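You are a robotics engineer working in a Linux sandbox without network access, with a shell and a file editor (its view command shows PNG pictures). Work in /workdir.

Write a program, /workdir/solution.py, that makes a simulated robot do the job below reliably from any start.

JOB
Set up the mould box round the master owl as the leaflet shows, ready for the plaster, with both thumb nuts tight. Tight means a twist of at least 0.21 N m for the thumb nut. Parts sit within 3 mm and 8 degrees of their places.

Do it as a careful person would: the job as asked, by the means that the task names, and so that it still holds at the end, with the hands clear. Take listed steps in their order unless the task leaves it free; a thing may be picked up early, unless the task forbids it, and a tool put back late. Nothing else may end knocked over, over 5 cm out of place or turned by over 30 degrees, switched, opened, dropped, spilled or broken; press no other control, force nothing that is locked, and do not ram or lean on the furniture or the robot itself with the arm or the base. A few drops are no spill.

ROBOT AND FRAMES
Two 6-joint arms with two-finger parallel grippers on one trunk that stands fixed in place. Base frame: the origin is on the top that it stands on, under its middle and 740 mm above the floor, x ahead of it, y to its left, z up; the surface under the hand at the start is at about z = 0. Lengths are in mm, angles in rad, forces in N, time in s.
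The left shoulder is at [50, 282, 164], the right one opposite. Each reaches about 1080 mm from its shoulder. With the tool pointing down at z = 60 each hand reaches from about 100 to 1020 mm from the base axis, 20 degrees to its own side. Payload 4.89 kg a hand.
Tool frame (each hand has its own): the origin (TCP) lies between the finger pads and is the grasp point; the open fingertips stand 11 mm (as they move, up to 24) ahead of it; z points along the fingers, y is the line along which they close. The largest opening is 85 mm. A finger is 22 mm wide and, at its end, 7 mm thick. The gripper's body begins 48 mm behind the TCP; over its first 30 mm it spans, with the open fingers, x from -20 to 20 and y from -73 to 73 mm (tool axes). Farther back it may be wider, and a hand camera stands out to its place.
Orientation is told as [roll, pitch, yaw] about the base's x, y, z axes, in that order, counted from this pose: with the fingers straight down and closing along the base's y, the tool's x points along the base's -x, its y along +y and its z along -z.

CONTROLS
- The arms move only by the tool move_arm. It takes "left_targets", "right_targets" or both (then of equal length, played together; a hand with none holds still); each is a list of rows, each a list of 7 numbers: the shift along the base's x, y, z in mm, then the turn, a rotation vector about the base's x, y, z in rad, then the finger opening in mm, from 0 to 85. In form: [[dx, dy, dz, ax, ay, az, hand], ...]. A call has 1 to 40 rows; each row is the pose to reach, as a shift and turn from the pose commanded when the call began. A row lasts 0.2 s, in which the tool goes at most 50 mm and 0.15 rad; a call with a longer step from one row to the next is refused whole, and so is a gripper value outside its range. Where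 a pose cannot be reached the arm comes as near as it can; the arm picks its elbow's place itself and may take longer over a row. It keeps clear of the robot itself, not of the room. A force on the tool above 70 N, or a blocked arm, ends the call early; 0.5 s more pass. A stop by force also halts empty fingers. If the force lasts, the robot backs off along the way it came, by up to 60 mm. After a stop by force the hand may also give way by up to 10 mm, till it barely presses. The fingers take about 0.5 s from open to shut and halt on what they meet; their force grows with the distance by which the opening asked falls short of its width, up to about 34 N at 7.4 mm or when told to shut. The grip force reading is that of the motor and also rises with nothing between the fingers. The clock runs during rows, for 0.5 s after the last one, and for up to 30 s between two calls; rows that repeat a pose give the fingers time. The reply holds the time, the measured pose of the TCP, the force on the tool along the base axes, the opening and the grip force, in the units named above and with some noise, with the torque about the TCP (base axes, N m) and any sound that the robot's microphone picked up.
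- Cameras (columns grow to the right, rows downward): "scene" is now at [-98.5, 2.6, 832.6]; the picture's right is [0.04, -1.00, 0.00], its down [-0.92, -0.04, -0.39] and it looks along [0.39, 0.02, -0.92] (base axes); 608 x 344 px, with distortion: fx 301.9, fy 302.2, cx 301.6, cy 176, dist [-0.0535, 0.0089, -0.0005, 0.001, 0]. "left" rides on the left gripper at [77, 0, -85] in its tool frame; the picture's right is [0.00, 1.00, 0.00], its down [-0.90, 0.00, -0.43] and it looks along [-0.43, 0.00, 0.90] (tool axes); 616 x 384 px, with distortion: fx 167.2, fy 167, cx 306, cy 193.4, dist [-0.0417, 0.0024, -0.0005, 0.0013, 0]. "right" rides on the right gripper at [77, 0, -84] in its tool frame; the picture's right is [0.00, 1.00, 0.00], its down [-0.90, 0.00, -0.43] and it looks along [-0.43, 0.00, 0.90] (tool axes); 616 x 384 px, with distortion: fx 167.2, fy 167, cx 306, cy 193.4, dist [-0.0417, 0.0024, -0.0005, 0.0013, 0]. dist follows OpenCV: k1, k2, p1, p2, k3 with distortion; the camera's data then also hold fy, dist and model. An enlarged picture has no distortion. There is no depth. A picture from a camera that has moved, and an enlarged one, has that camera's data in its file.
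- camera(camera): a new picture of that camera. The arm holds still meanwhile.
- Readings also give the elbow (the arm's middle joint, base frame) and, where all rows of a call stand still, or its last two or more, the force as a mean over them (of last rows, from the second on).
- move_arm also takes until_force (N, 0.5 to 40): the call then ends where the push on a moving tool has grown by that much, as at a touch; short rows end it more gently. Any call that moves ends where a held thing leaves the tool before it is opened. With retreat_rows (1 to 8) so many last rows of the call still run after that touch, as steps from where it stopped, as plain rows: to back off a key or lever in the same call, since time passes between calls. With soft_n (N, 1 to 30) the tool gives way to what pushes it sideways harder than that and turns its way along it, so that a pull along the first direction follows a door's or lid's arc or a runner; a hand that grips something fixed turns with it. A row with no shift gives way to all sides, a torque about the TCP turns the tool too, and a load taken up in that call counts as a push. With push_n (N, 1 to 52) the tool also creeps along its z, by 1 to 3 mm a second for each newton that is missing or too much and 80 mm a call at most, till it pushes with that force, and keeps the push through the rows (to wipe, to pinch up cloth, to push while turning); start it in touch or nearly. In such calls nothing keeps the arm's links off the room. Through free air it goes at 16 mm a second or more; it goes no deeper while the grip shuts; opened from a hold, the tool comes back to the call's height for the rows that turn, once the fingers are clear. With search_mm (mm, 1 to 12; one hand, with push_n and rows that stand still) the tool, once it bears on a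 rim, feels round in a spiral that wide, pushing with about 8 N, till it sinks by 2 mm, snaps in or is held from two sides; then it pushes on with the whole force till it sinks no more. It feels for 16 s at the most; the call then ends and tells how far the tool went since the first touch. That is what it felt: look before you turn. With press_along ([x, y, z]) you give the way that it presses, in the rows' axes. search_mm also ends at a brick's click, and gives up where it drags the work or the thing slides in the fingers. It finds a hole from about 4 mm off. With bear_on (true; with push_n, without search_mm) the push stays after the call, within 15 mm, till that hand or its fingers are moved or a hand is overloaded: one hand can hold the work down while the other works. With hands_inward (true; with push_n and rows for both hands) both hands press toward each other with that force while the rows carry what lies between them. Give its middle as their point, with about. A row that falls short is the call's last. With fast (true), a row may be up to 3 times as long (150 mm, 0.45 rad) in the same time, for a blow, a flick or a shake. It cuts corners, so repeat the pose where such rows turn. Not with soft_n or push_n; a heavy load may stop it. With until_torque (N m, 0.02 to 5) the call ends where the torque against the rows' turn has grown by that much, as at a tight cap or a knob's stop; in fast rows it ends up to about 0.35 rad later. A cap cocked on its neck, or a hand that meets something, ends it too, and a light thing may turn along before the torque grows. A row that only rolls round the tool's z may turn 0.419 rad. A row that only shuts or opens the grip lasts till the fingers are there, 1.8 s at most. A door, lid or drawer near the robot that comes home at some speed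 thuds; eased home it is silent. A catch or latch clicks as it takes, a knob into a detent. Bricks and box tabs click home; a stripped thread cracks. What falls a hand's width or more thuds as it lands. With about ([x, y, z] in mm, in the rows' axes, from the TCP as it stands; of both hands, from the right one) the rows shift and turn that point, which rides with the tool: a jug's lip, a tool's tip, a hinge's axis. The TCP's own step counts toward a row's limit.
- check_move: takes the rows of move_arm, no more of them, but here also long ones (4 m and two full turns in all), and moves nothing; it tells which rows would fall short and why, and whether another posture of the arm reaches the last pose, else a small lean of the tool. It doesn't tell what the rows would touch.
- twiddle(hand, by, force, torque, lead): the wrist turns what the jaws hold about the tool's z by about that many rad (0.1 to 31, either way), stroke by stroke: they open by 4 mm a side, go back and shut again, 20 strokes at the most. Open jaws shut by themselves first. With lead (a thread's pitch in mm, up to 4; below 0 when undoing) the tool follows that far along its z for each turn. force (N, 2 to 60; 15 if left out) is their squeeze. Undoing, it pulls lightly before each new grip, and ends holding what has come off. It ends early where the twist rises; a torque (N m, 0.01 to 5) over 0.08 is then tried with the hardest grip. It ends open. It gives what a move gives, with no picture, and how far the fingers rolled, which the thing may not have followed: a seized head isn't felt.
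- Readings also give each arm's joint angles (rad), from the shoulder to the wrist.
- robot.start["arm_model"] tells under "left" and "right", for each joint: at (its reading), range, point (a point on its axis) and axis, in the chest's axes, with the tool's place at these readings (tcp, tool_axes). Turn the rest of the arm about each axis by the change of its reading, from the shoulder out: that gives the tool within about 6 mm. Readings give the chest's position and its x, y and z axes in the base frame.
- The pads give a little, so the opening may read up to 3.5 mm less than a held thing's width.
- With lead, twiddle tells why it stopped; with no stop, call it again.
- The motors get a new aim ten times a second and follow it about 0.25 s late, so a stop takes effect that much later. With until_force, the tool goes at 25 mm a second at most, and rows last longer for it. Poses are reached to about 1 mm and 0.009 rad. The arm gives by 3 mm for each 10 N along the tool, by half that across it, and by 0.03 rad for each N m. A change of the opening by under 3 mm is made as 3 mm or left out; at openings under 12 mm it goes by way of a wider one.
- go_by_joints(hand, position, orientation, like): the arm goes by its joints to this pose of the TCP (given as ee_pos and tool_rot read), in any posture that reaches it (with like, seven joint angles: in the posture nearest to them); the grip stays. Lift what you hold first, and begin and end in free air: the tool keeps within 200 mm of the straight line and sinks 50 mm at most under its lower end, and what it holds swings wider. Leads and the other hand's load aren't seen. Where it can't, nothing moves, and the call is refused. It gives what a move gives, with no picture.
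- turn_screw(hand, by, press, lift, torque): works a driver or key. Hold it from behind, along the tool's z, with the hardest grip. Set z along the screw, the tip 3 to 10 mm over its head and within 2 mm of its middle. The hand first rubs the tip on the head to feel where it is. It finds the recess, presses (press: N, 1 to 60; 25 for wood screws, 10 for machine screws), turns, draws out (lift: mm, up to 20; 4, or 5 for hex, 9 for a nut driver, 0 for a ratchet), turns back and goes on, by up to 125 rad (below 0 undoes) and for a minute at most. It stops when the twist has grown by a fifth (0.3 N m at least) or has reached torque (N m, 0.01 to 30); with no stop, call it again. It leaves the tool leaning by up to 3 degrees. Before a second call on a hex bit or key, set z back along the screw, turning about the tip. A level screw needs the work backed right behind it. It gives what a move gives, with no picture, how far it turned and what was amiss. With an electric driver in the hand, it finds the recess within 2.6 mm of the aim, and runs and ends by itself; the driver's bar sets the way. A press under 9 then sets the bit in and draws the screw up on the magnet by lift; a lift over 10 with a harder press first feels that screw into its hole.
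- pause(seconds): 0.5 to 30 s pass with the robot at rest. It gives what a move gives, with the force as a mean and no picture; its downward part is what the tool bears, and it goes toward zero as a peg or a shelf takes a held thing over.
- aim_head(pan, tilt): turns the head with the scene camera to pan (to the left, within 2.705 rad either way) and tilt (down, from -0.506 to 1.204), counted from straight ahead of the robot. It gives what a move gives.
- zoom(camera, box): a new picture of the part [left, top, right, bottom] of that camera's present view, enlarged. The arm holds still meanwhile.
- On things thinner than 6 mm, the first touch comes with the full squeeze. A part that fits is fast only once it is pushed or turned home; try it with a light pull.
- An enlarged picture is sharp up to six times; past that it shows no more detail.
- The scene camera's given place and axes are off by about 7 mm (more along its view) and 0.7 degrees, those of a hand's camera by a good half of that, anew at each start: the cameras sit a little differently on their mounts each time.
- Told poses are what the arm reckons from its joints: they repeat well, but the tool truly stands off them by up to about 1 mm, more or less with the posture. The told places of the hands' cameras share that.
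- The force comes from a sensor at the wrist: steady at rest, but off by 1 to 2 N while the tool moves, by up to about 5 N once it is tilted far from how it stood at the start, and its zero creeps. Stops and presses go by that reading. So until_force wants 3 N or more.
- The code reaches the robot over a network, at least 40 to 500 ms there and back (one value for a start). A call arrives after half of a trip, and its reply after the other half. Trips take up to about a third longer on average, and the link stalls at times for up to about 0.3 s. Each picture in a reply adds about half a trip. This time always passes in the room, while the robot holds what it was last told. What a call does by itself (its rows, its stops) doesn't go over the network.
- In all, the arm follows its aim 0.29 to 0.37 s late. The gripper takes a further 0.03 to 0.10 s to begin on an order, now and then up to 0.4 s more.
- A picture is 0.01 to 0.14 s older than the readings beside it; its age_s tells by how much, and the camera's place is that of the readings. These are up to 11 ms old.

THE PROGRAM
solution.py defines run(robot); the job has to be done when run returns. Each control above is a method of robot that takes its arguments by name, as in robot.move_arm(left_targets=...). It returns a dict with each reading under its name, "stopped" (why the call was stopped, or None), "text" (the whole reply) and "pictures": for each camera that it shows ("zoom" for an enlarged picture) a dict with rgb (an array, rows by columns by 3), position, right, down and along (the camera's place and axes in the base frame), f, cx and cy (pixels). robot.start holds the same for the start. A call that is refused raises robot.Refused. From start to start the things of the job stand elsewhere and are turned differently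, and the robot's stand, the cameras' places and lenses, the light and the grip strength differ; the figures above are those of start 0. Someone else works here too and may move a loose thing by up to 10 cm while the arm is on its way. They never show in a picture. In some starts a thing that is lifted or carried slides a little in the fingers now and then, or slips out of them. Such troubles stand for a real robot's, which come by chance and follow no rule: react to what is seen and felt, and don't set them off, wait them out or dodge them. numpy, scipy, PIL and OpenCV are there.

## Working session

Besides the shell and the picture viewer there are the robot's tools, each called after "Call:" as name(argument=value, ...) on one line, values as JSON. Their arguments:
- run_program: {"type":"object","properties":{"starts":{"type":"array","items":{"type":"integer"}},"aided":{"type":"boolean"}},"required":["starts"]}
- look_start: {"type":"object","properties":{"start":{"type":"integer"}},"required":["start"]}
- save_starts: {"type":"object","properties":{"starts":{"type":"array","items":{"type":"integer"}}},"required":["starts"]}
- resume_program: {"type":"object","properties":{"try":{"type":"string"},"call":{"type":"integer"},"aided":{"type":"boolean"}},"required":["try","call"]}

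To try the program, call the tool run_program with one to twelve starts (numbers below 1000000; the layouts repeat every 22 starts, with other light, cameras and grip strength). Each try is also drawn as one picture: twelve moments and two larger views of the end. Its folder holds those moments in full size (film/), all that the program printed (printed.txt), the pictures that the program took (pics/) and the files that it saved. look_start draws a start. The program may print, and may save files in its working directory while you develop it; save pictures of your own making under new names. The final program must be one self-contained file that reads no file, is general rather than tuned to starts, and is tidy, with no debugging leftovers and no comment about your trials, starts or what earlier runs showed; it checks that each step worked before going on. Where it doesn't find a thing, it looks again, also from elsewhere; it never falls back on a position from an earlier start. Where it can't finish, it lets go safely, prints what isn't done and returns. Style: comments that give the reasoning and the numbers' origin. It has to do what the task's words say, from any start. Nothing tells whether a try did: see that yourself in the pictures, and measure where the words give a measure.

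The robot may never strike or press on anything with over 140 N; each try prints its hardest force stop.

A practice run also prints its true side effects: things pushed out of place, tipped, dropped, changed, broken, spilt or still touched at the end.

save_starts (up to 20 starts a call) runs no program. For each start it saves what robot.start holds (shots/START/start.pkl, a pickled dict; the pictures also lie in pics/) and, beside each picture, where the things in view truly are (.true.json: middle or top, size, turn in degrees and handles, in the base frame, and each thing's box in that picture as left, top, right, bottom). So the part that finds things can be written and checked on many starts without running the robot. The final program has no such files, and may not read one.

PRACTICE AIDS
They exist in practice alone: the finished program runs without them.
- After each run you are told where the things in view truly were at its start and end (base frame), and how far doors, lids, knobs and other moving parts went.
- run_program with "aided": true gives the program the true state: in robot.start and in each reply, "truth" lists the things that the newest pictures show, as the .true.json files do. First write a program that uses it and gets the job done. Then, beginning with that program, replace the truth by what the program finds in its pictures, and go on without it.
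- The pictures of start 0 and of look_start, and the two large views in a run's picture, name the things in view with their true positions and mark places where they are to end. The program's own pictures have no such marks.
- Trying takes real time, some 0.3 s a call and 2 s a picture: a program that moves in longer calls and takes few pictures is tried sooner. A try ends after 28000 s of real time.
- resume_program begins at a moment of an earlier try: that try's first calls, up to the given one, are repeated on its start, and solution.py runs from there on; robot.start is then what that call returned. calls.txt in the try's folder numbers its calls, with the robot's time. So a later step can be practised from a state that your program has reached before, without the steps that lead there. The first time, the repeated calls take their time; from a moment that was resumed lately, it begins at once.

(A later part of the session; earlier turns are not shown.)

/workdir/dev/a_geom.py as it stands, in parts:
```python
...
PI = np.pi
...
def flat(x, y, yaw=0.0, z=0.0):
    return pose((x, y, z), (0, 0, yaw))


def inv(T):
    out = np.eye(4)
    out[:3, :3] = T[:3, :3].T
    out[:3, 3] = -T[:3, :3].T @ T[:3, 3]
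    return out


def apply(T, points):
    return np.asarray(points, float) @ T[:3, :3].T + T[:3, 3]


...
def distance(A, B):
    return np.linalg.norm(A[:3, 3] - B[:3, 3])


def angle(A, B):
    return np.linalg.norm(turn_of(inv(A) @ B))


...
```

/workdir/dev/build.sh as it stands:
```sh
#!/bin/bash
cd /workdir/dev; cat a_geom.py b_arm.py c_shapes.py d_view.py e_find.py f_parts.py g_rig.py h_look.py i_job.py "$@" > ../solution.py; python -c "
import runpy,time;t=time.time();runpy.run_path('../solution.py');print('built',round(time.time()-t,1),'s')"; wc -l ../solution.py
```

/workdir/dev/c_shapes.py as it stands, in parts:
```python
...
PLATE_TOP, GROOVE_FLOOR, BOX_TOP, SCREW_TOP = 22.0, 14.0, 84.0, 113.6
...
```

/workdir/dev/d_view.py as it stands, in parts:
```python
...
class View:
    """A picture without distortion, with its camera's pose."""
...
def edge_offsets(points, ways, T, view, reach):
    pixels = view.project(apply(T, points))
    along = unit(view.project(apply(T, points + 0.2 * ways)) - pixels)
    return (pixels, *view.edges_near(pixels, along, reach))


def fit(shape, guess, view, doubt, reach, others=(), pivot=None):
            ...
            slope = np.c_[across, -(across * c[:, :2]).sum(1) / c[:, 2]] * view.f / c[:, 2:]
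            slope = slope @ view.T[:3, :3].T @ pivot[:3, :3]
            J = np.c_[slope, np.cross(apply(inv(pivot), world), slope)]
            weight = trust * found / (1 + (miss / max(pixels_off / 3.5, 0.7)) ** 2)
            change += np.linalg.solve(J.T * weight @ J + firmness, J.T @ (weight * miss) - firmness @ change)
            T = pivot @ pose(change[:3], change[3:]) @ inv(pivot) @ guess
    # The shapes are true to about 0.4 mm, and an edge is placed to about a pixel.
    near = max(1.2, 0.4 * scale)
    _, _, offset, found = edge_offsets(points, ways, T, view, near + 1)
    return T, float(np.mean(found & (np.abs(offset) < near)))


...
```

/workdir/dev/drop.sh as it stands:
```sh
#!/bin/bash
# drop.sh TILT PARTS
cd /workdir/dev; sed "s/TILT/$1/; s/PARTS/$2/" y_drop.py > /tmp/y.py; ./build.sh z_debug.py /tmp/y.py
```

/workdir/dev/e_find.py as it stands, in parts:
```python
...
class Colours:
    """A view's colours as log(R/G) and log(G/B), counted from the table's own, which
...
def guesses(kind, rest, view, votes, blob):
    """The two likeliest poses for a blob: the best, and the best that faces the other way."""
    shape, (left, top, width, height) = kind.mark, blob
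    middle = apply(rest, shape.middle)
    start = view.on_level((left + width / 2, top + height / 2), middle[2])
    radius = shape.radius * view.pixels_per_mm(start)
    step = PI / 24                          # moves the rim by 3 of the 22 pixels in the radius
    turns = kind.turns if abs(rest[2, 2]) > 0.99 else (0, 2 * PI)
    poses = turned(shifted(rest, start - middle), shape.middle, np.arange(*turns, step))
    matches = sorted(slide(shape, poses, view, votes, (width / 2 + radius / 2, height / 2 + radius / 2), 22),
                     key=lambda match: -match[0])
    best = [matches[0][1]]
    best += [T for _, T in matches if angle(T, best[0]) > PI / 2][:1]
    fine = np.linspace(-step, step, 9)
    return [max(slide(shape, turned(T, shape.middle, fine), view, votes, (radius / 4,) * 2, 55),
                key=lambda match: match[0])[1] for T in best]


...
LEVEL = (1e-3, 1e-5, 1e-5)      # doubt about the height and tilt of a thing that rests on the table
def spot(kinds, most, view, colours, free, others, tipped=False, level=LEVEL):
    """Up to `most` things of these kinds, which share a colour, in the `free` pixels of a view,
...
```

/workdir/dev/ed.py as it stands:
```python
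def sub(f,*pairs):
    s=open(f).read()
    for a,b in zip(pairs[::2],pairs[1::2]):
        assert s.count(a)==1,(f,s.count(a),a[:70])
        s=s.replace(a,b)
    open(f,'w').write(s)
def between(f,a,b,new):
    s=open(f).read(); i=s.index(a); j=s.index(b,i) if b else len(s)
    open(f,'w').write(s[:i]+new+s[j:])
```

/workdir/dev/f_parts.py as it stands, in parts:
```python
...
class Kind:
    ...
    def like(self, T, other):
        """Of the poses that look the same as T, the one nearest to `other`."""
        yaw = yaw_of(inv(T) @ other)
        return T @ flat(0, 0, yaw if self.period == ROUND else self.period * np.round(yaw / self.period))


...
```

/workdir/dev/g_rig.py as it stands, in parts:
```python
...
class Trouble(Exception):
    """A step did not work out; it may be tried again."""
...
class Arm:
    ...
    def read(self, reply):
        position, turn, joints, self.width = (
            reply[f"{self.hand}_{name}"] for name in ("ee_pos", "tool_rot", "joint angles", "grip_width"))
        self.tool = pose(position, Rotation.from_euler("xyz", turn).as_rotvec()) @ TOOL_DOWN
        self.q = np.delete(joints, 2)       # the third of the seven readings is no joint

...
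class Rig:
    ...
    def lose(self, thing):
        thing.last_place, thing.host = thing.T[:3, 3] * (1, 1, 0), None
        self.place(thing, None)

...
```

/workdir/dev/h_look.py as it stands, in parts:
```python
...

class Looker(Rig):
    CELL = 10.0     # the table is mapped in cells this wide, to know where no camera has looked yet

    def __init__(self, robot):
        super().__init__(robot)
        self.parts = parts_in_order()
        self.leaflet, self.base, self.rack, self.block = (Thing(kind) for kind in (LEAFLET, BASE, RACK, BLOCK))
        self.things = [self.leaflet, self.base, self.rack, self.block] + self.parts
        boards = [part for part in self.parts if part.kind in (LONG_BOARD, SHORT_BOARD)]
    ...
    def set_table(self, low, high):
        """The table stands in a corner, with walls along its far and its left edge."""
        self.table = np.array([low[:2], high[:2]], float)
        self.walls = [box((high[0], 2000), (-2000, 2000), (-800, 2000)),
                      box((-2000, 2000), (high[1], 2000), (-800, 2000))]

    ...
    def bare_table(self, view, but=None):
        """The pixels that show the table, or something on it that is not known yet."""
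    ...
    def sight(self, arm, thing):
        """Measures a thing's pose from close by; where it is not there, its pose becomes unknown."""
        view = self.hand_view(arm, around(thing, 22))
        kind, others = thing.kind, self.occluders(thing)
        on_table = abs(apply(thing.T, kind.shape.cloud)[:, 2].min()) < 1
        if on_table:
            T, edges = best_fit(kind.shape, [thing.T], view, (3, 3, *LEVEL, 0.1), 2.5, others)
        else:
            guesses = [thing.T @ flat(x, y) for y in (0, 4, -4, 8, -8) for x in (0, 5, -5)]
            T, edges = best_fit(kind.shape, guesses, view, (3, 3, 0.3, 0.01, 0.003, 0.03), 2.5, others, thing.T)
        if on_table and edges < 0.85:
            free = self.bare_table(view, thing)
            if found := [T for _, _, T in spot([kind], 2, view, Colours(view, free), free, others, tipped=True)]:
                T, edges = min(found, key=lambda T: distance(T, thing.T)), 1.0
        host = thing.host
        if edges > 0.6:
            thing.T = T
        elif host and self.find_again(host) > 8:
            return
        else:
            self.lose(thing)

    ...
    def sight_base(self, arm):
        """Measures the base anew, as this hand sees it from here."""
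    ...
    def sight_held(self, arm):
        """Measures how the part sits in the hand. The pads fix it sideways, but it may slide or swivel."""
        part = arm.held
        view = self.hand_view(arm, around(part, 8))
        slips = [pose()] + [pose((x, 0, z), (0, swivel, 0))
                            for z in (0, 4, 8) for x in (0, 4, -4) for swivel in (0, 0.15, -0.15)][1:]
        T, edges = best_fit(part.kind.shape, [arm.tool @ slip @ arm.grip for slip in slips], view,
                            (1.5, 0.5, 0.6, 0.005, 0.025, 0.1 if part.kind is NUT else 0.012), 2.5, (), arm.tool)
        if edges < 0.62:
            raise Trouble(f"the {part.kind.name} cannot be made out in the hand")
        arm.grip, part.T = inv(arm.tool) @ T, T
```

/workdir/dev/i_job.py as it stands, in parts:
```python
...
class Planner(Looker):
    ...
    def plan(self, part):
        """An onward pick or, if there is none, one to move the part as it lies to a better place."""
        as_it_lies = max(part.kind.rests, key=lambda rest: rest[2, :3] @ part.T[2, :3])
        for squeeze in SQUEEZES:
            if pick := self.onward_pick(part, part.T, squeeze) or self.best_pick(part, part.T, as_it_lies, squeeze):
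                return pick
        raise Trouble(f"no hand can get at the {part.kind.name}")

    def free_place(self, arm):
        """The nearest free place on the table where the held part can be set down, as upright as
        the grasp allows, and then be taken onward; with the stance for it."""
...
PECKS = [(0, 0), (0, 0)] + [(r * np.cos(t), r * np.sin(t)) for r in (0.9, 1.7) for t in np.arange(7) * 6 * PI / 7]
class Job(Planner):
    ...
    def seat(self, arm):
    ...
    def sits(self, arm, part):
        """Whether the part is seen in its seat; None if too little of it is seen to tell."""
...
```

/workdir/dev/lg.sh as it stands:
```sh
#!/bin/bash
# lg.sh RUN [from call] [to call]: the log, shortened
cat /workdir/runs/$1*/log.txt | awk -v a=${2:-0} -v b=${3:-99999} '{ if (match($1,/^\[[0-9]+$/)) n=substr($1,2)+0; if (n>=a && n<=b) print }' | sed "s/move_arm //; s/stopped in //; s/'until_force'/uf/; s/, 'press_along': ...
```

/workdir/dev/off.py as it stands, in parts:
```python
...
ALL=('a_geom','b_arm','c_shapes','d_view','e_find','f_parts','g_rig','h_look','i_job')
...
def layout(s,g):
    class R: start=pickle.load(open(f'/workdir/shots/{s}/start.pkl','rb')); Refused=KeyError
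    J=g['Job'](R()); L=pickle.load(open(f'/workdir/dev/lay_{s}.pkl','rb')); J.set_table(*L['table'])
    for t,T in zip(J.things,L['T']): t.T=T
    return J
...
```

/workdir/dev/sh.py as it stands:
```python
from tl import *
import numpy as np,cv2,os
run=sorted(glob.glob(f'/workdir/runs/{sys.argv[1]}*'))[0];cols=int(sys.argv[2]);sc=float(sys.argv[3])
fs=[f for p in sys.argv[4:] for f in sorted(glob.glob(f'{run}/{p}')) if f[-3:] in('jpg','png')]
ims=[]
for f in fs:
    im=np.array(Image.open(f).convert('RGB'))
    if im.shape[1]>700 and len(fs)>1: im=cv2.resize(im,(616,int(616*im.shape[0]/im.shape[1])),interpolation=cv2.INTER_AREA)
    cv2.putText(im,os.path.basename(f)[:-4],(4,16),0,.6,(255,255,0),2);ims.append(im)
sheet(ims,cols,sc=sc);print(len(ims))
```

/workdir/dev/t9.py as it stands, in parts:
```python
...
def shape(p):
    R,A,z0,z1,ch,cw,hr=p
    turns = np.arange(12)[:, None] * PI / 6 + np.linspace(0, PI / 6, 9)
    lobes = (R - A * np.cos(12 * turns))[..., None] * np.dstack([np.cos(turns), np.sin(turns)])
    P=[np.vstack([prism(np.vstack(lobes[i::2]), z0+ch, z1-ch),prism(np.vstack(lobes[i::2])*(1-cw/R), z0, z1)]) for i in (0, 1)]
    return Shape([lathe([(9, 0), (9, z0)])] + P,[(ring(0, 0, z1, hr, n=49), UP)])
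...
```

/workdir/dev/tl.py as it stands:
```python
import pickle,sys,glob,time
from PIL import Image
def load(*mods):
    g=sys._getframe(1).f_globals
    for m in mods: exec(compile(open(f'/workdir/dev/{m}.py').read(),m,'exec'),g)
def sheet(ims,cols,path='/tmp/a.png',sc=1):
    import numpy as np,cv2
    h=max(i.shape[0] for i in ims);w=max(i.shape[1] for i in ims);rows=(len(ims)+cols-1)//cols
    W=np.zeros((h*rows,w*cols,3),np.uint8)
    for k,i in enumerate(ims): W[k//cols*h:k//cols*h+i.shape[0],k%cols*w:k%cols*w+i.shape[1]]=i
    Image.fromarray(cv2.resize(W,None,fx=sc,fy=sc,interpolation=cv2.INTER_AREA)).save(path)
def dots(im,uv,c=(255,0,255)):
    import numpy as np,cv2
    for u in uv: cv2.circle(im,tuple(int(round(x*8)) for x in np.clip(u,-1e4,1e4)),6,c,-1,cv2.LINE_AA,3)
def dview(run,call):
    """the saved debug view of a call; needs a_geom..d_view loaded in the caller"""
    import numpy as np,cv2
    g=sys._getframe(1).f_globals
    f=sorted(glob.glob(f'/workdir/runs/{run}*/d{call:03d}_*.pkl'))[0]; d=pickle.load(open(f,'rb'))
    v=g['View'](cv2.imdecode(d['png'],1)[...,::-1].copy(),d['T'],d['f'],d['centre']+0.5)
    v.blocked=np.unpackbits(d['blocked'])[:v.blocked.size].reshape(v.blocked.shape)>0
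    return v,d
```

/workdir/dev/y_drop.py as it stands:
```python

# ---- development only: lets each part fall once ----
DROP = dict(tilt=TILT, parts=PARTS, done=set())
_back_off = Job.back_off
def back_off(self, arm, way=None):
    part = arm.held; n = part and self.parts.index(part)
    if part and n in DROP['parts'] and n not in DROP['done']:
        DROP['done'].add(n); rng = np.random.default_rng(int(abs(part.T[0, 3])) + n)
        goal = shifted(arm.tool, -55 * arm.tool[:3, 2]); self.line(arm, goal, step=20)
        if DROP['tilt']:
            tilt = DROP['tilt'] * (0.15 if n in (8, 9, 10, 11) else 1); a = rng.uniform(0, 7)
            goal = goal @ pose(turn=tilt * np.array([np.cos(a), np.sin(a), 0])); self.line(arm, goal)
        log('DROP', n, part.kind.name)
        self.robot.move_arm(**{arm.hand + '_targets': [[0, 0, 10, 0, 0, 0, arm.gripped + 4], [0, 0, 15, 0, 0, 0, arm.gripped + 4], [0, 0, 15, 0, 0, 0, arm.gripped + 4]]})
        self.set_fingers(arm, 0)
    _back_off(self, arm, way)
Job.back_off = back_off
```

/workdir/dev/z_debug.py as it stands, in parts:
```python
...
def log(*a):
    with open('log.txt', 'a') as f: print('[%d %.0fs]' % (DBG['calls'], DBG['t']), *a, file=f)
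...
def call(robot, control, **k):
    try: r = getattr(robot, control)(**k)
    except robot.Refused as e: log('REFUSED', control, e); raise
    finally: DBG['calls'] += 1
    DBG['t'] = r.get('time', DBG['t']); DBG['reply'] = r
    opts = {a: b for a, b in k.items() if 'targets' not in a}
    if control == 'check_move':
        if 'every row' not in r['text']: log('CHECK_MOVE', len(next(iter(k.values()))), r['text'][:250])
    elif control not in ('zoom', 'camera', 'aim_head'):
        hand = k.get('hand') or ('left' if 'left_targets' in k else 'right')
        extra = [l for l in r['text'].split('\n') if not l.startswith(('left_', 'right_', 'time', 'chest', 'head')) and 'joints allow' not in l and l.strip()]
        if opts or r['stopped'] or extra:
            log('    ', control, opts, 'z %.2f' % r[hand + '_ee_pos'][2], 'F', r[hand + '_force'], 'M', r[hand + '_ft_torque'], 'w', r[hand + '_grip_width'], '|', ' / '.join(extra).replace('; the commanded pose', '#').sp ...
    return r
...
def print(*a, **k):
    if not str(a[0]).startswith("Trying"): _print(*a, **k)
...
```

```bash
cd /workdir/dev; cat > /tmp/p.py <<'E'
from ed import *
sub('d_view.py','''    _, _, offset, found = edge_offsets(points, ways, T, view, near + 1)
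    return T, float(np.mean(found & (np.abs(offset) < near)))
''','''    _, across, offset, found = edge_offsets(points, ways, T, view, near + 1)
    # Both main directions count alike, or a board's long edges would outvote its ends.
    weights = (across @ np.linalg.eigh(across.T @ across)[1]) ** 2
    return T, float(np.mean((found & (np.abs(offset) < near)) @ weights / (weights.sum(0) + 1e-9)))
''')
sub('e_find.py','''    """The two likeliest poses for a blob: the best, and the best that faces the other way."""''',
'''    """The likeliest poses for a blob: the best two that face different ways, or four of a tipped thing."""''',
'''    turns = kind.turns if abs(rest[2, 2]) > 0.99 else (0, 2 * PI)
''','''    turns, ways = (kind.turns, 2) if abs(rest[2, 2]) > 0.99 else ((0, 2 * PI), 4)
''',
'''    best = [matches[0][1]]
    best += [T for _, T in matches if angle(T, best[0]) > PI / 2][:1]
''','''    best = []
    for _, T in matches:
        if len(best) < ways and all(angle(T, other) > PI / ways for other in best):
            best.append(T)
''')
between('h_look.py','''        on_table = abs(apply(thing.T''','''        host = thing.host
        if edges''','''        if abs(apply(thing.T, kind.shape.cloud)[:, 2].min()) < 1:       # on the table
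            doubt, found = (3, 3, *LEVEL, 0.1), []
            T, edges = best_fit(kind.shape, [thing.T], view, doubt, 2.5, others)
            if edges < 0.85:
                free = self.bare_table(view, thing)
                found = [T for _, _, T in spot([kind], 2, view, Colours(view, free), free, others, tipped=True)]
                found.sort(key=lambda T: distance(T, thing.T))
                T, edges = best_fit(kind.shape, [thing.T] + found, view, doubt, 2.5, others)
            edges += 0.15 * bool(found)         # its colour speaks for it too
        else:       # a board may stand anywhere along its slot
            shifts = itertools.product(range(-35, 36, 5), (0, 4, -4, 8, -8))
            guesses = [thing.T @ flat(x, y) for x, y in sorted(shifts, key=lambda s: np.hypot(s[0], 4 * s[1]))]
            T, edges = best_fit(kind.shape, guesses, view, (3, 3, 0.3, 0.01, 0.003, 0.03), 2.5, others, thing.T)
''')
sub('h_look.py','for z in (0, 4, 8) for x in (0, 4, -4) for swivel in (0, 0.15, -0.15)][1:]','for z in (0, 4, 8) for x in (0, 4, -4, 8, -8) for swivel in (0, 0.15, -0.15)][1:]')
E
PYTHONPATH=.:$PYTHONPATH python /tmp/p.py; cat > ev.py <<'E'
# replays saved close views through the present code: ev.py RUNGLOB KINDGLOB [v]
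from off import *
import collections,re
load(*ALL)
J=layout(0,globals()); D=collections.defaultdict(list); last={}
_bf=best_fit
def best_fit(*a,**k):
    r=_bf(*a,**k); last['e']=r[1]; return r
for f in sorted(sum([glob.glob(f'../runs/{r}*/d*{k}*.pkl') for r in sys.argv[1].split(',') for k in sys.argv[2].split(',')],[])):
    name=f.split('/')[3]; what=name.split('_')[1].split('.')[0]
    if what=='survey': continue
    d=pickle.load(open(f,'rb')); v=View(cv2.imdecode(d['png'],1)[...,::-1].copy(),d['T'],d['f'],d['centre']+0.5)
    v.blocked=np.unpackbits(d['blocked'])[:v.blocked.size].reshape(v.blocked.shape)>0
    if not d['focus'] or not d['before']: continue
    t=J.things[d['focus'][0]]; after=d['things'][d['focus'][0]][1]
    for th,T in zip(J.things,d['before']): th.T=T; th.host=None
    J.set_table((-140,-700),(760,700)); J.hand_view=lambda *a:v; J.withdraw=J.find_again=lambda *a:0
    h=min(d['arms'],key=lambda h:np.linalg.norm(d['arms'][h][0][:3,3]-v.eye)); arm=J.arms[h]; arm.tool=d['arms'][h][0]; arm.held=None; t0=time.time()
    try:
        if what=='sight': J.sight(arm,t)
        elif what=='base': J.sight_base(arm)
        elif what=='held': arm.held=t; arm.grip=inv(arm.tool)@t.T; J.sight_held(arm)
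        elif what=='check': J.sits(arm,t)
    except Trouble: t.T=None
    diff=99 if (t.T is None)!=(after is None) else 0 if after is None else np.abs(apply(t.kind.like(t.T,after),t.kind.shape.cloud)-apply(after,t.kind.shape.cloud)).max()
    D[what,t.kind.name].append((last['e'],time.time()-t0))
    if diff>1.2 or len(sys.argv)>3 or last['e']<0.68: print(f[8:-4],'e %.2f diff %.1f %.1fs'%(last['e'],diff,time.time()-t0), t.T is not None and -t.T[2,:3],flush=True)
for k,v in sorted(D.items()): v=np.array(v); print(k,len(v),'e p50/p10/min',np.percentile(v[:,0],(50,10,0)),'t max %.1f'%v[:,1].max())
E
python ev.py 024 'sight_owl,sight_plug,short_board' | cut -c1-110; python ev.py 021 '_' | cut -c1-110
```

```text
024_start27/d169_sight_owl e 0.55 diff 44.4 0.7s [-0.  1. -0.]
024_start27/d174_sight_owl e 0.28 diff 0.0 0.6s False
024_start27/d180_sight_owl e 0.51 diff 0.1 0.8s [0. 1. 0.]
024_start27/d237_sight_plug e 1.00 diff 26.1 0.8s [-1. -0. -0.]
024_start27/d240_sight_plug e 1.00 diff 42.3 0.8s [-1. -0. -0.]
024_start27/d632_sight_short_board e 1.00 diff 22.7 0.7s [ 0. -0. -1.]
024_start27/d641_held_short_board e 0.93 diff 8.1 0.1s [-0.04 -0.   -1.  ]
024_start27/d644_held_short_board e 0.95 diff 3.0 0.1s [-0.03  0.   -1.  ]
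024_start27/d680_held_short_board e 1.00 diff 10.6 0.1s [-0.02  0.   -1.  ]
024_start27/d687_sight_short_board e 1.00 diff 9.3 0.2s [-0. -0. -1.]
024_start27/d696_held_short_board e 0.91 diff 17.7 0.1s [ 0.04  0.   -1.  ]
024_start27/d699_held_short_board e 0.93 diff 4.5 0.1s [ 0.02 -0.   -1.  ]
024_start27/d738_held_short_board e 0.99 diff 5.3 0.1s [ 0.07  0.   -1.  ]
024_start27/d741_held_short_board e 1.00 diff 7.2 0.1s [ 0.09  0.   -1.  ]
024_start27/d777_held_short_board e 1.00 diff 3.9 0.1s [ 0.05  0.   -1.  ]
024_start27/d817_sight_short_board e 1.00 diff 4.2 0.2s [ 0.  0. -1.]
('check', 'short board') 2 e p50/p10/min [0.95 0.9  0.89] t max 0.0
('held', 'short board') 12 e p50/p10/min [0.96 0.91 0.88] t max 0.1
('sight', 'owl') 4 e p50/p10/min [0.53 0.35 0.28] t max 0.8
('sight', 'plug') 7 e p50/p10/min [1.   0.99 0.98] t max 0.8
('sight', 'short board') 6 e p50/p10/min [1. 1. 1.] t max 0.7
021_start22/d268_sight_long_board e 0.97 diff 1.9 0.1s [ 0. -0. -1.]
021_start23/d311_held_short_board e 1.00 diff 2.8 0.0s [ 0.01  0.   -1.  ]
021_start25/d283_sight_long_board e 0.35 diff 0.0 0.1s False
021_start25/d300_sight_long_board e 0.36 diff 0.0 0.1s False
021_start25/d317_sight_long_board e 0.29 diff 0.0 0.1s False
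021_start25/d334_sight_long_board e 0.32 diff 0.0 0.1s False
021_start25/d351_sight_long_board e 0.47 diff 0.0 0.1s False
021_start25/d368_sight_long_board e 0.40 diff 0.0 0.1s False
021_start25/d386_sight_long_board e 0.33 diff 0.0 0.1s False
021_start25/d403_sight_long_board e 0.26 diff 0.0 0.1s False
021_start25/d420_sight_long_board e 0.26 diff 0.0 0.1s False
021_start25/d437_sight_long_board e 0.41 diff 0.0 0.1s False
021_start25/d454_sight_long_board e 0.32 diff 0.0 0.1s False
021_start25/d471_sight_long_board e 0.35 diff 0.0 0.1s False
021_start25/d489_sight_long_board e 0.37 diff 0.0 0.1s False
021_start25/d506_sight_long_board e 0.35 diff 0.0 0.1s False
021_start25/d523_sight_long_board e 0.38 diff 0.0 0.1s False
021_start25/d540_sight_long_board e 0.33 diff 0.0 0.1s False
021_start25/d557_sight_long_board e 0.29 diff 0.0 0.1s False
021_start25/d574_sight_long_board e 0.48 diff 0.0 0.1s False
021_start25/d632_held_short_board e 1.00 diff 1.8 0.0s [-0. -0. -1.]
021_start25/d635_held_short_board e 1.00 diff 4.3 0.1s [-0.05 -0.   -1.  ]
021_start26/d395_base e 0.85 diff 1.3 0.0s [-0.  0. -1.]
021_start27/d123_sight_owl e 0.22 diff 0.0 0.7s False
021_start30/d129_held_owl e 0.82 diff 1.3 0.7s [ 0.03 -0.   -1.  ]
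021_start30/d132_held_owl e 0.87 diff 1.4 0.0s [ 0.01  0.01 -1.  ]
021_start7/d168_sight_plug e 1.00 diff 99.0 0.8s [-0.18  0.98  0.  ]
021_start7/d174_sight_plug e 1.00 diff 29.2 0.8s [-0.18  0.98 -0.  ]
021_start7/d183_held_plug e 0.45 diff 99.0 0.3s False
021_start7/d186_held_plug e 0.50 diff 99.0 0.3s False
021_start7/d222_held_plug e 0.38 diff 99.0 0.3s False
021_start7/d227_held_plug e 0.56 diff 99.0 0.2s False
021_start7/d230_held_plug e 0.53 diff 99.0 0.3s False
021_start7/d267_held_plug e 0.39 diff 99.0 0.3s False
021_start7/d271_held_plug e 0.43 diff 99.0 0.3s False
021_start7/d279_sight_plug e 1.00 diff 45.0 0.8s [-0.18  0.98  0.  ]
021_start7/d282_sight_plug e 1.00 diff 99.0 0.8s [-0.18  0.98  0.  ]
021_start7/d288_sight_plug e 1.00 diff 99.0 0.8s [-0.18  0.98  0.  ]
021_start7/d294_sight_plug e 1.00 diff 99.0 0.8s [-0.18  0.98  0.  ]
021_start7/d300_sight_plug e 1.00 diff 99.0 0.7s [-0.18  0.98  0.  ]
021_start7/d306_sight_plug e 1.00 diff 99.0 0.8s [-0.18  0.98  0.  ]
021_start7/d313_sight_plug e 1.00 diff 99.0 0.8s [-0.18  0.98  0.  ]
021_start7/d319_sight_plug e 1.00 diff 99.0 0.8s [-0.18  0.98  0.  ]
021_start7/d325_sight_plug e 1.00 diff 99.0 0.8s [-0.18  0.98  0.  ]
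021_start7/d331_sight_plug e 1.00 diff 44.7 0.8s [-0.18  0.98 -0.  ]
021_start7/d342_held_plug e 0.57 diff 99.0 0.2s False
021_start7/d345_held_plug e 0.50 diff 99.0 0.3s False
021_start7/d382_held_plug e 0.43 diff 99.0 0.3s False
021_start7/d387_held_plug e 0.27 diff 99.0 0.3s False
021_start7/d392_held_plug e 0.44 diff 99.0 0.3s False
021_start7/d397_base e 0.66 diff 0.0 0.7s [-0.  0. -1.]
021_start7/d398_held_plug e 0.36 diff 99.0 0.3s False
021_start7/d402_held_plug e 0.21 diff 99.0 0.3s False
021_start7/d406_base e 0.68 diff 0.0 0.7s [-0.  0. -1.]
021_start7/d407_held_plug e 0.34 diff 99.0 0.3s False
021_start7/d411_held_plug e 0.21 diff 99.0 0.3s False
('base', 'base') 296 e p50/p10/min [0.91 0.86 0.66] t max 0.8
('check', 'claw') 10 e p50/p10/min [0.99 0.98 0.97] t max 0.0
('check', 'clay half') 16 e p50/p10/min [0.97 0.95 0.89] t max 0.0
('check', 'long board') 10 e p50/p10/min [0.99 0.94 0.83] t max 0.1
('check', 'owl') 8 e p50/p10/min [0.87 0.82 0.81] t max 0.1
('check', 'plug') 7 e p50/p10/min [1.   0.99 0.99] t max 0.0
('check', 'short board') 10 e p50/p10/min [1.   0.98 0.98] t max 0.1
('check', 'stud') 24 e p50/p10/min [0.99 0.98 0.97] t max 0.0
('check', 'thumb nut') 10 e p50/p10/min [0.86 0.82 0.81] t max 0.1
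('held', 'claw') 20 e p50/p10/min [0.98 0.94 0.91] t max 0.0
('held', 'clay half') 32 e p50/p10/min [0.98 0.94 0.92] t max 0.0
('held', 'long board') 20 e p50/p10/min [0.98 0.9  0.74] t max 0.3
('held', 'owl') 17 e p50/p10/min [0.85 0.81 0.8 ] t max 0.8
('held', 'plug') 32 e p50/p10/min [0.71 0.34 0.21] t max 0.3
('held', 'short board') 20 e p50/p10/min [0.99 0.97 0.94] t max 0.1
('held', 'stud') 49 e p50/p10/min [0.95 0.9  0.87] t max 0.0
('held', 'thumb nut') 22 e p50/p10/min [0.84 0.8  0.79] t max 0.4
('sight', 'claw') 11 e p50/p10/min [0.98 0.98 0.93] t max 0.0
('sight', 'clay half') 18 e p50/p10/min [1.   0.99 0.99] t max 0.6
('sight', 'long board') 29 e p50/p10/min [0.4  0.29 0.26] t max 2.9
('sight', 'owl') 11 e p50/p10/min [0.79 0.76 0.22] t max 0.8
('sight', 'plug') 22 e p50/p10/min [1.   0.99 0.95] t max 0.8
('sight', 'short board') 10 e p50/p10/min [1.   1.   0.99] t max 0.0
('sight', 'stud') 27 e p50/p10/min [0.97 0.95 0.93] t max 0.0
('sight', 'thumb nut') 12 e p50/p10/min [0.83 0.8  0.79] t max 1.5
```

```bash
cd /workdir/dev; sed -i "s/and 'joints allow' not in l/and 'joints allow' not in l and 'so far' not in l/" z_debug.py; cat > dl.sh <<'E'
#!/bin/bash
# dl.sh RUN [from] [to]: the recovery story only
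./lg.sh $1 $2 $3 | grep "DROP\|TROUBLE\|sight\|CHECK [0-9]\|survey\|free place\|Error\|leant\|plan.*ASIDE\|PECKS [2-9]\|PECKS 1[0-9]" | grep -v "slipped out\|found \[\]" | sed "s/'open.*\], //; s/off seat.*//; s/ [0-9]*s\]/]/; s/ [0-9.]*s / /; s/'//g; s/array//; s/([^|()]*|[^()]*)//; s/-0\. /0 /g; s/\. / /g; s/\.\]/]/g; s/  */ /g; s/missing \[\]//; s/, down.*//" | awk '{k=$0; sub(/^[^ ]* /,"",k); if (k!=a && k!=b) print; b=a; a=k}' | grep -v "sight.*\[ *0 0 -1\] q \(1\|0.[89]\)" | cut -c1-110
E
./drop.sh 0.8 'range(16)'
```

```text
built 0.5 s
2085 ../solution.py
```

Call:
run_program(starts=[30,7], aided=true)

```text
start 30: the program ran to its end; ended at 2151 s after 1275 calls; force stops 0; side effects: none; picture: runs/025_start30/film.png
truly, at the start (base frame, mm): mould base middle [306.0, -55.0, 57.0], turned -90.0 degrees; long mould board middle [389.0, 222.0, 41.0], turned -91.0 degrees; short mould board middle [297.0, 224.0, 37.0], turned -91.0 degrees; long mould board middle [435.0, 221.0, 41.0], turned -91.0 degrees; short mould board middle [343.0, 223.0, 37.0], turned -91.0 degrees; clay bed half middle [275.0, -285.0, 8.0], turned -99.0 degrees; clay bed half middle [75.0, -187.0, 8.0], turned 160.0 degrees; master owl middle [347.0, -422.0, 19.0], turned -176.0 degrees; pouring plug middle [170.0, -374.0, 13.0], turned 99.0 degrees; register stud middle [212.0, -390.0, 12.0], turned 4.0 degrees; register stud middle [430.0, -134.0, 12.0], turned -157.0 degrees; register stud middle [416.0, -3.0, 12.0], turned -93.0 degrees; register stud middle [614.0, -251.0, 12.0], turned -12.0 degrees; clamp claw middle [142.0, -3.0, 9.0], turned -135.0 degrees; clamp claw middle [177.0, -302.0, 9.0], turned 171.0 degrees; thumb nut middle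 [98.0, 64.0, 9.0], turned 102.0 degrees
truly, at the end (base frame, mm): mould base middle [306.0, -55.0, 57.0], turned -90.0 degrees; long mould board middle [389.0, 222.0, 41.0], turned -91.0 degrees; short mould board middle [297.0, 224.0, 37.0], turned -91.0 degrees; long mould board middle [435.0, 221.0, 41.0], turned -91.0 degrees; short mould board middle [343.0, 223.0, 37.0], turned -91.0 degrees; clay bed half middle [284.0, -55.0, 30.0], turned -91.0 degrees; clay bed half middle [329.0, -55.0, 30.0], turned -91.0 degrees; master owl middle [305.0, -44.0, 41.0], turned -93.0 degrees; pouring plug middle [306.0, -105.0, 35.0], turned -90.0 degrees; register stud middle [212.0, -390.0, 12.0], turned 4.0 degrees; register stud middle [430.0, -134.0, 12.0], turned -157.0 degrees; register stud middle [416.0, -3.0, 12.0], turned -93.0 degrees; register stud middle [636.0, -94.0, 11.0], turned -11.0 degrees; clamp claw middle [142.0, -3.0, 9.0], turned -135.0 degrees; clamp claw middle [177.0, -302.0, 9.0], turned 171.0 degrees; thumb nut middle [98.0, 64.0, 9.0], turned 102.0 degrees
Stopped: the stud could not be seated.
Not in place: stud, stud, stud, stud, long board, long board, short board, short board, claw, claw, thumb nut, thumb nut.
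[1275] END 2151 s xxxx............

start 7: the program ran to its end; ended at 2306 s after 1514 calls; force stops 0; side effects: none; picture: runs/025_start7/film.png
truly, at the start (base frame, mm): mould base middle [151.0, 96.0, 57.0], turned 91.0 degrees; long mould board middle [413.0, 276.0, 41.0], turned -80.0 degrees; short mould board middle [322.0, 260.0, 37.0], turned -80.0 degrees; long mould board middle [458.0, 284.0, 41.0], turned -80.0 degrees; short mould board middle [367.0, 268.0, 37.0], turned -80.0 degrees; clay bed half middle [67.0, -132.0, 8.0], turned 110.0 degrees; clay bed half middle [347.0, -196.0, 8.0], turned -123.0 degrees; master owl middle [434.0, 30.0, 19.0], turned 133.0 degrees; pouring plug middle [326.0, 3.0, 13.0], turned 146.0 degrees; register stud middle [455.0, -66.0, 12.0], turned 123.0 degrees; register stud middle [258.0, -309.0, 12.0], turned 164.0 degrees; register stud middle [386.0, -43.0, 12.0], turned -89.0 degrees; clamp claw middle [89.0, -279.0, 9.0], turned -148.0 degrees; clamp claw middle [505.0, -372.0, 9.0], turned -100.0 degrees; mould leaflet middle [610.0, 86.0, 133.0], turned -88.0 degrees; stud block middle [442.0, -195.0, 8.0], turned -90.0 degrees
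truly, at the end (base frame, mm): mould base middle [151.0, 96.0, 57.0], turned 91.0 degrees; long mould board middle [413.0, 276.0, 41.0], turned -81.0 degrees; short mould board middle [322.0, 260.0, 37.0], turned -80.0 degrees; long mould board middle [475.0, 295.0, 22.0], turned -98.0 degrees; short mould board middle [367.0, 268.0, 37.0], turned -80.0 degrees; clay bed half middle [174.0, 96.0, 30.0], turned 91.0 degrees; clay bed half middle [129.0, 96.0, 30.0], turned 90.0 degrees; master owl middle [151.0, 85.0, 41.0], turned 93.0 degrees; pouring plug middle [151.0, 147.0, 35.0], turned 91.0 degrees; register stud middle [184.0, 147.0, 40.0], turned 140.0 degrees; register stud middle [118.0, 147.0, 40.0], turned -16.0 degrees; register stud middle [185.0, 42.0, 40.0], turned 91.0 degrees; clamp claw middle [89.0, -279.0, 9.0], turned -148.0 degrees; clamp claw middle [505.0, -372.0, 9.0], turned -100.0 degrees; board rack middle [390.0, 272.0, 9.0], turned -80.0 degrees; mould leaflet middle [610.0, 86.0, 133.0], turned -88.0 degrees
Stopped: the long board could not be seated.
Not in place: long board, long board, short board, short board, claw, claw, thumb nut, thumb nut.
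[1514] END 2306 s xxxxxxxx........
```

```bash
cd /workdir/dev; ./dl.sh 025_start30 | head -50; echo; ./dl.sh 025_start7 | head -90; grep -c leant ../runs/025*/log.txt
```

```text
[11] survey found 16 missing [plug, stud, claw]
[67] survey found [(plug, 171, -373), (stud, 213, -389), (claw, 178, -301)] 
[80] DROP 0 clay half
[86] survey found [(clay half, 91, -160)] 
[107] CHECK 0 clay half True e 0.97
[118] DROP 1 clay half
[140] survey found [(clay half, 291, -315)] 
[161] CHECK 1 clay half True e 0.97
[164] sight owl [0 0 -1] q 0.75
[170] DROP 2 owl
[178] survey found [(owl, 296, -439)] 
[178] plan 2 owl [ 296 -439 21] (right, lean, 0.57, ASIDE
[181] sight owl [0 1 0] q 0.55
[181] plan 2 owl [ 296 -440 21] (right, lean, 0.57, ASIDE
[186] free place [ 331.13 -449.97 5.08]
[191] TROUBLE the owl cannot be made out in the hand
[199] sight owl [ 0 0 -1] q 0.76
[217] CHECK 2 owl True e 0.85
[217] plan 3 plug [ 171 -373 -0] (left, lean, 0.26, ASIDE
[230] DROP 3 plug
[236] survey found [(plug, 176, -332)] 
[236] plan 3 plug [ 176 -332 11] (left, lean, 0.26, ASIDE
[241] sight plug [-0.18 0.98 0 ] q 1.00
[246] free place [ 276.52 -249.47 11.21]
[254] plan 3 plug [ 277 -249 11] (left, lean, 0.55, ASIDE
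[259] sight plug [-0.18 0.98 0 ] q 1.00
[259] plan 3 plug [ 277 -250 11] (left, lean, 0.55, ASIDE
[264] free place [ 152.18 -171.72 0 ]
[272] TROUBLE no free way was found
[300] CHECK 3 plug True e 1.00
[311] DROP 4 stud
[388] TROUBLE not found: stud
[522] TROUBLE no hand can look there
[682] TROUBLE no hand can look there
[1051] TROUBLE no hand can look there
[1273] TROUBLE the stud could not be seated

[11] survey found 16 missing [claw, thumb nut, thumb nut]
[41] survey found [(claw, 89, -280), (thumb nut, 208, 383), (thumb nut, 193, 300)] 
[69] DROP 0 clay half
[75] survey found [(clay half, 312, -165)] 
[98] CHECK 0 clay half True e 0.98
[107] DROP 1 clay half
[126] survey found [(clay half, 62, -144)] 
[147] CHECK 1 clay half True e 0.96
[156] DROP 2 owl
[162] survey found [(owl, 460, 7)] 
[165] sight owl [ 0 0 -1] q 0.78
[183] CHECK 2 owl True e 0.83
[192] DROP 3 plug
[198] survey found [(plug, 301, 22)] 
[198] plan 3 plug [301 22 11] (right, lean, 0.55, ASIDE
[201] sight plug [-0.18 0.98 0 ] q 1.00
[201] plan 3 plug [301 23 11] (right, lean, 0.55, ASIDE
[206] free place [332.9 7.68 0 ]
[237] CHECK 3 plug True e 0.86
[246] DROP 4 stud
[252] survey found [(stud, 244, -77)] 
[252] plan 4 stud [244 -77 7] (left, lean, 0.52, ASIDE
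[257] sight stud [ 1 0 0] q 0.82
[257] plan 4 stud [244 -79 7] (left, lean, 0.52, ASIDE
[262] free place [ 242.9 -112.32 0 ]
[299] CHECK 4 stud True e 0.99
[299] plan 5 stud [ 258 -310 -0] (left, lean, 0.0, ASIDE
[314] DROP 5 stud
[326] survey found [(stud, 225, -483)] 
[326] plan 5 stud [ 225 -483 7] (left, lean, 0.78, ASIDE
[329] sight stud [ 1 0 0] q 0.91
[329] plan 5 stud [ 225 -482 7] (left, lean, 0.78, ASIDE
[334] free place [ 332.9 -442.32 0 ]
[373] CHECK 5 stud True e 0.99
[382] DROP 6 stud
[388] survey found [(stud, 291, -178)] 
[388] plan 6 stud [ 291 -178 7] (right, lean, 0.52, ASIDE
[391] sight stud [ 1 0 0] q 0.87
[391] plan 6 stud [ 290 -178 7] (right, lean, 0.52, ASIDE
[396] free place [ 302.9 -142.32 0 ]
[427] CHECK 6 stud True e 0.97
[436] DROP 7 stud
[442] survey found [(stud, 360, -249)] 
[442] plan 7 stud [ 360 -249 7] (right, lean, 0.52, ASIDE
[445] sight stud [ 1 0 0] q 0.89
[445] plan 7 stud [ 359 -248 7] (right, lean, 0.52, ASIDE
[450] free place [ 362.9 -202.32 0 ]
[457] survey found [(stud, 330, -135)] 
[457] plan 7 stud [ 330 -135 7] (left, lean, 0.52, ASIDE
[462] sight stud [ 1 0 0] q 0.81
[462] plan 7 stud [ 331 -138 7] (left, lean, 0.52, ASIDE
[467] free place [ 272.9 -172.32 0 ]
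[498] CHECK 7 stud True e 1.00
[507] DROP 8 long board
[523] survey found [(rack, 392, 270), (long board, 460, 281), (long board, 415, 274), (short board, 370, 266),
[523] sight long board LOST q 0.00
[549] TROUBLE no hand can look there
[593] TROUBLE not found: long board
[667] TROUBLE not found: long board
[741] TROUBLE not found: long board
[815] TROUBLE not found: long board
[891] TROUBLE not found: long board
[958] TROUBLE not found: long board
[985] TROUBLE no free way was found
[985] TROUBLE no hand can look there
[1030] TROUBLE not found: long board
[1218] survey found [(long board, 505, 290)] 
[1221] sight long board LOST q 0.40
[1250] TROUBLE no hand can look there
[1288] TROUBLE not found: long board
[1360] TROUBLE not found: long board
[1436] TROUBLE not found: long board
[1510] TROUBLE not found: long board
[1510] TROUBLE the long board could not be seated
../runs/025_start30/log.txt:0
../runs/025_start7/log.txt:0
```

```bash
cd /workdir/dev; ./lg.sh 025_start30 305 530 | grep "look_at\|survey\|TROUBLE\|plan" | cut -c1-100 | head -40; ./lg.sh 025_start7 450 458 | cut -c1-150; ./lg.sh 025_start30 262 280 | cut -c1-150; python sh.py 025_start7 2 1 'd51[0-4]*' 'd523_s*' 'd1221*' 'film/11*'
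```

```text
[305 535s] plan 0.1s 4 stud [ 613. -251. -0.] ('right', 'lean', 0.0, 'open', 30.8, 'park', [-0.2, 1.
[313 551s] TROUBLE the stud slipped out of the hand
[314 553s] look_at [ 603.79 -225.18 0. ]
[317 557s] survey 0.0s found [] missing ['stud']
[328 561s] survey 0.4s found [] missing ['stud']
[328 561s] look_at [722.18 -51.72 0. ]
[331 571s] survey 0.0s found [] missing ['stud']
[331 571s] look_at [722.18 8.28 0. ]
[334 574s] survey 0.0s found [] missing ['stud']
[334 574s] look_at [ 352.18 -481.72 0. ]
[337 580s] survey 0.0s found [] missing ['stud']
[337 580s] look_at [ 702.18 -101.72 0. ]
[342 589s] survey 0.0s found [] missing ['stud']
[342 589s] look_at [ 172.18 -361.72 0. ]
[347 598s] survey 0.0s found [] missing ['stud']
[347 598s] look_at [412.18 -81.72 0. ]
[352 607s] survey 0.0s found [] missing ['stud']
[352 607s] look_at [472.18 148.28 0. ]
[357 616s] survey 0.0s found [] missing ['stud']
[357 616s] look_at [722.18 98.28 0. ]
[360 621s] survey 0.0s found [] missing ['stud']
[360 621s] look_at [ 122.18 -581.72 0. ]
[365 630s] survey 0.0s found [] missing ['stud']
[365 630s] look_at [ 82.18 -11.72 0. ]
[372 645s] survey 0.0s found [] missing ['stud']
[372 645s] look_at [182.18 288.28 0. ]
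[377 657s] survey 0.0s found [] missing ['stud']
[377 657s] look_at [722.18 338.28 0. ]
[380 662s] survey 0.0s found [] missing ['stud']
[380 662s] look_at [292.18 488.28 0. ]
[383 669s] survey 0.0s found [] missing ['stud']
[383 669s] look_at [ 122.18 -341.72 0. ]
[388 680s] survey 0.0s found [] missing ['stud']
[388 680s] TROUBLE not found: stud
[388 680s] look_at [ 603.79 -225.18 0. ]
[391 686s] survey 0.0s found [] missing ['stud']
[402 690s] survey 0.4s found [] missing ['stud']
[402 690s] look_at [ 722.18 -101.72 0. ]
[405 699s] survey 0.0s found [] missing ['stud']
[405 699s] look_at [722.18 -31.72 0. ]
[450 682s] free place 0.3s [ 362.9 -202.32 0. ]
[452 686s] {} z 145.80 F [-0.5, 1.6, 0.7] M [-0.32, -0.03, 0.09] w 0.0 | heard: thud / row 16: the held thing left the tool
[452 686s] TROUBLE the stud slipped out of the hand
[452 686s] look_at [ 313.81 -257.5 0. ]
[457 693s] survey 0.3s found [('stud', 330, -135)] missing []
[457 693s] plan 0.0s 7 stud [ 330. -135. 7.] ('left', 'lean', 0.52, 'open', 30.8, 'park', [-0.45, 1.6], 'ASIDE', 'down', array([ 1., -0., 0.]))
[262 449s] {uf: 5} z 32.90 F [0.3, -0.5, 0.4] M [0.03, -0.02, 0.03] w 52.6 | 
[263 451s] grip 36.3 31.2 [0.7, -0.3, 0.4]
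[264 453s] free place 0.8s [ 152.18 -171.72 0. ]
[264 453s] route 3 0.2s
[267 459s] held (0.71 0.83 -0.02 | -1 -2 -1) e 1.00 w 36.3 off seat (96.64 -99.67 13.39 | -2 -5 2617)
[268 465s] {uf: 3} z 28.30 F [1.7, 0.7, 1.1] M [-0.09, 0.0, 0.14] w 36.3 | 
[269 468s] {uf: 3} z 22.30 F [1.3, 0.7, 1.5] M [-0.03, 0.08, 0.16] w 36.3 | row 7: TOUCH
[269 468s] let go at (69.05 -149.76 -21.88 | -1 -5 2617)
[272 474s] {uf: 15} z 81.70 F [1.1, 0.6, 1.3] M [-0.09, -0.04, 0.12] w 43.3 | 
[272 474s] plan 0.2s 3 plug [ 152. -172. 0.] ('right', 'lean', 0.0, 'open', 41.4, 'park', [-0.2, 1.6], 'seat', 'down', array([-0., -0., -1.]))
[272 474s] TROUBLE no free way was found
[272 474s] route None 5.9s
[273 482s] {uf: 15} z 81.70 F [1.5, 0.4, 1.1] M [-0.07, -0.01, 0.12] w 43.3 | 
[273 482s] plan 0.2s 3 plug [ 152. -172. 0.] ('left', 'lean', 0.0, 'open', 41.4, 'park', [0.1, 1.6], 'seat', 'down', array([-0., -0., -1.]))
[275 484s] route 5 0.8s
[280 493s] sight plug (0.68 -4.13 -0.00 | 0 0 -0)[ 0. -0. -1.] q 1.00
[280 493s] plan 0.2s 3 plug [ 156. -173. -0.] ('left', 'lean', 0.0, 'open', 41.4, 'park', [0.1, 1.6], 'seat', 'down', array([ 0., -0., -1.]))
4
```

View /tmp/a.png

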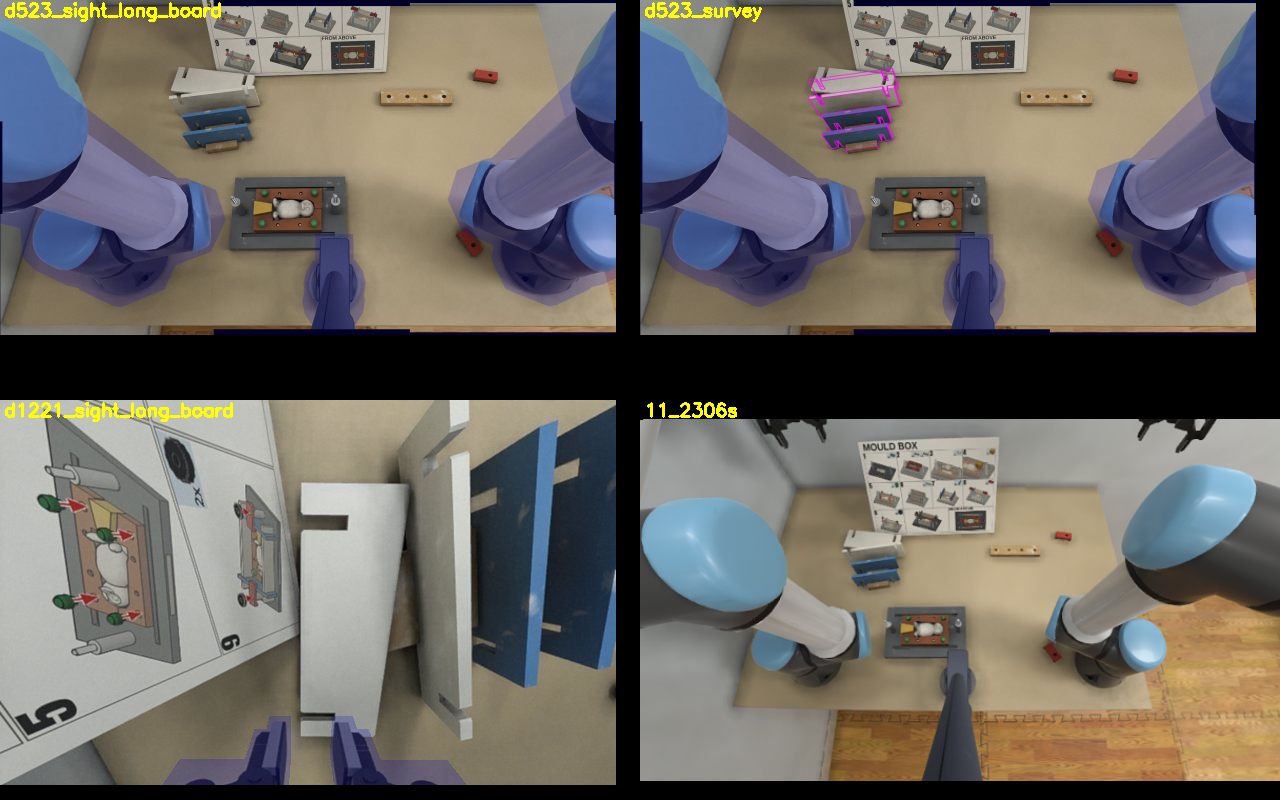

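```bash
cd /workdir/dev; cat > /tmp/p.py <<'E'
from ed import *
sub('i_job.py','''                return pick
        raise Trouble(f"no hand can get at the {part.kind.name}")
''','''                return pick
        if not part.host and part.T[2, 3] < PLATE_TOP - 1:
            self.lose(part)     # it may not lie as it seemed to, so it gets a fresh look
        raise Trouble(f"no hand can get at the {part.kind.name}")
''')
sub('i_job.py','''        if not part.host and part.T[2, 3] < PLATE_TOP - 1:
''','''        if on_table(part):
''')
sub('h_look.py','''        if abs(apply(thing.T, kind.shape.cloud)[:, 2].min()) < 1:       # on the table
''','''        if on_table(thing):
''','''class Looker(Rig):''','''def on_table(thing):
    return abs(apply(thing.T, thing.kind.shape.cloud)[:, 2].min()) < 1


class Looker(Rig):''')
E
PYTHONPATH=.:$PYTHONPATH python /tmp/p.py; ./build.sh z_debug.py; cat > sm.sh <<'E'
#!/bin/bash
# sm.sh RUN: troubles and worst checks of each start
for d in /workdir/runs/$1*; do echo "== $(basename $d) $(grep END $d/log.txt | cut -d' ' -f3-)"; grep "TROUBLE\|leant\|Error\|REFUSED\|heard" $d/log.txt | sed 's/ [0-9]*s\]/]/; s/move_arm.*|//' | cut -c1-130 | head -${N:-8}
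python - $d <<'P'
import sys,re
L=open(sys.argv[1]+'/log.txt').read()
c=[(max(abs(float(x)) for x in m[2].split()),m[0],m[1]) for m in re.findall(r'CHECK (\d+) [a-z ]+ (\w+) \(([^|]*)\|',L)]
print('  worst check',max(c) if c else None,'pecks',[int(x) for x in re.findall(r'PECKS (\d+)',L) if int(x)>1],'aside',L.count('free place'))
P
done
E
chmod +x sm.sh; du -sh ../runs; df -h /workdir | tail -1
```

```text
built 0.6 s
2074 ../solution.py
3.5G	../runs
/dev/vda        252G  5.0G   77G   7% /
```

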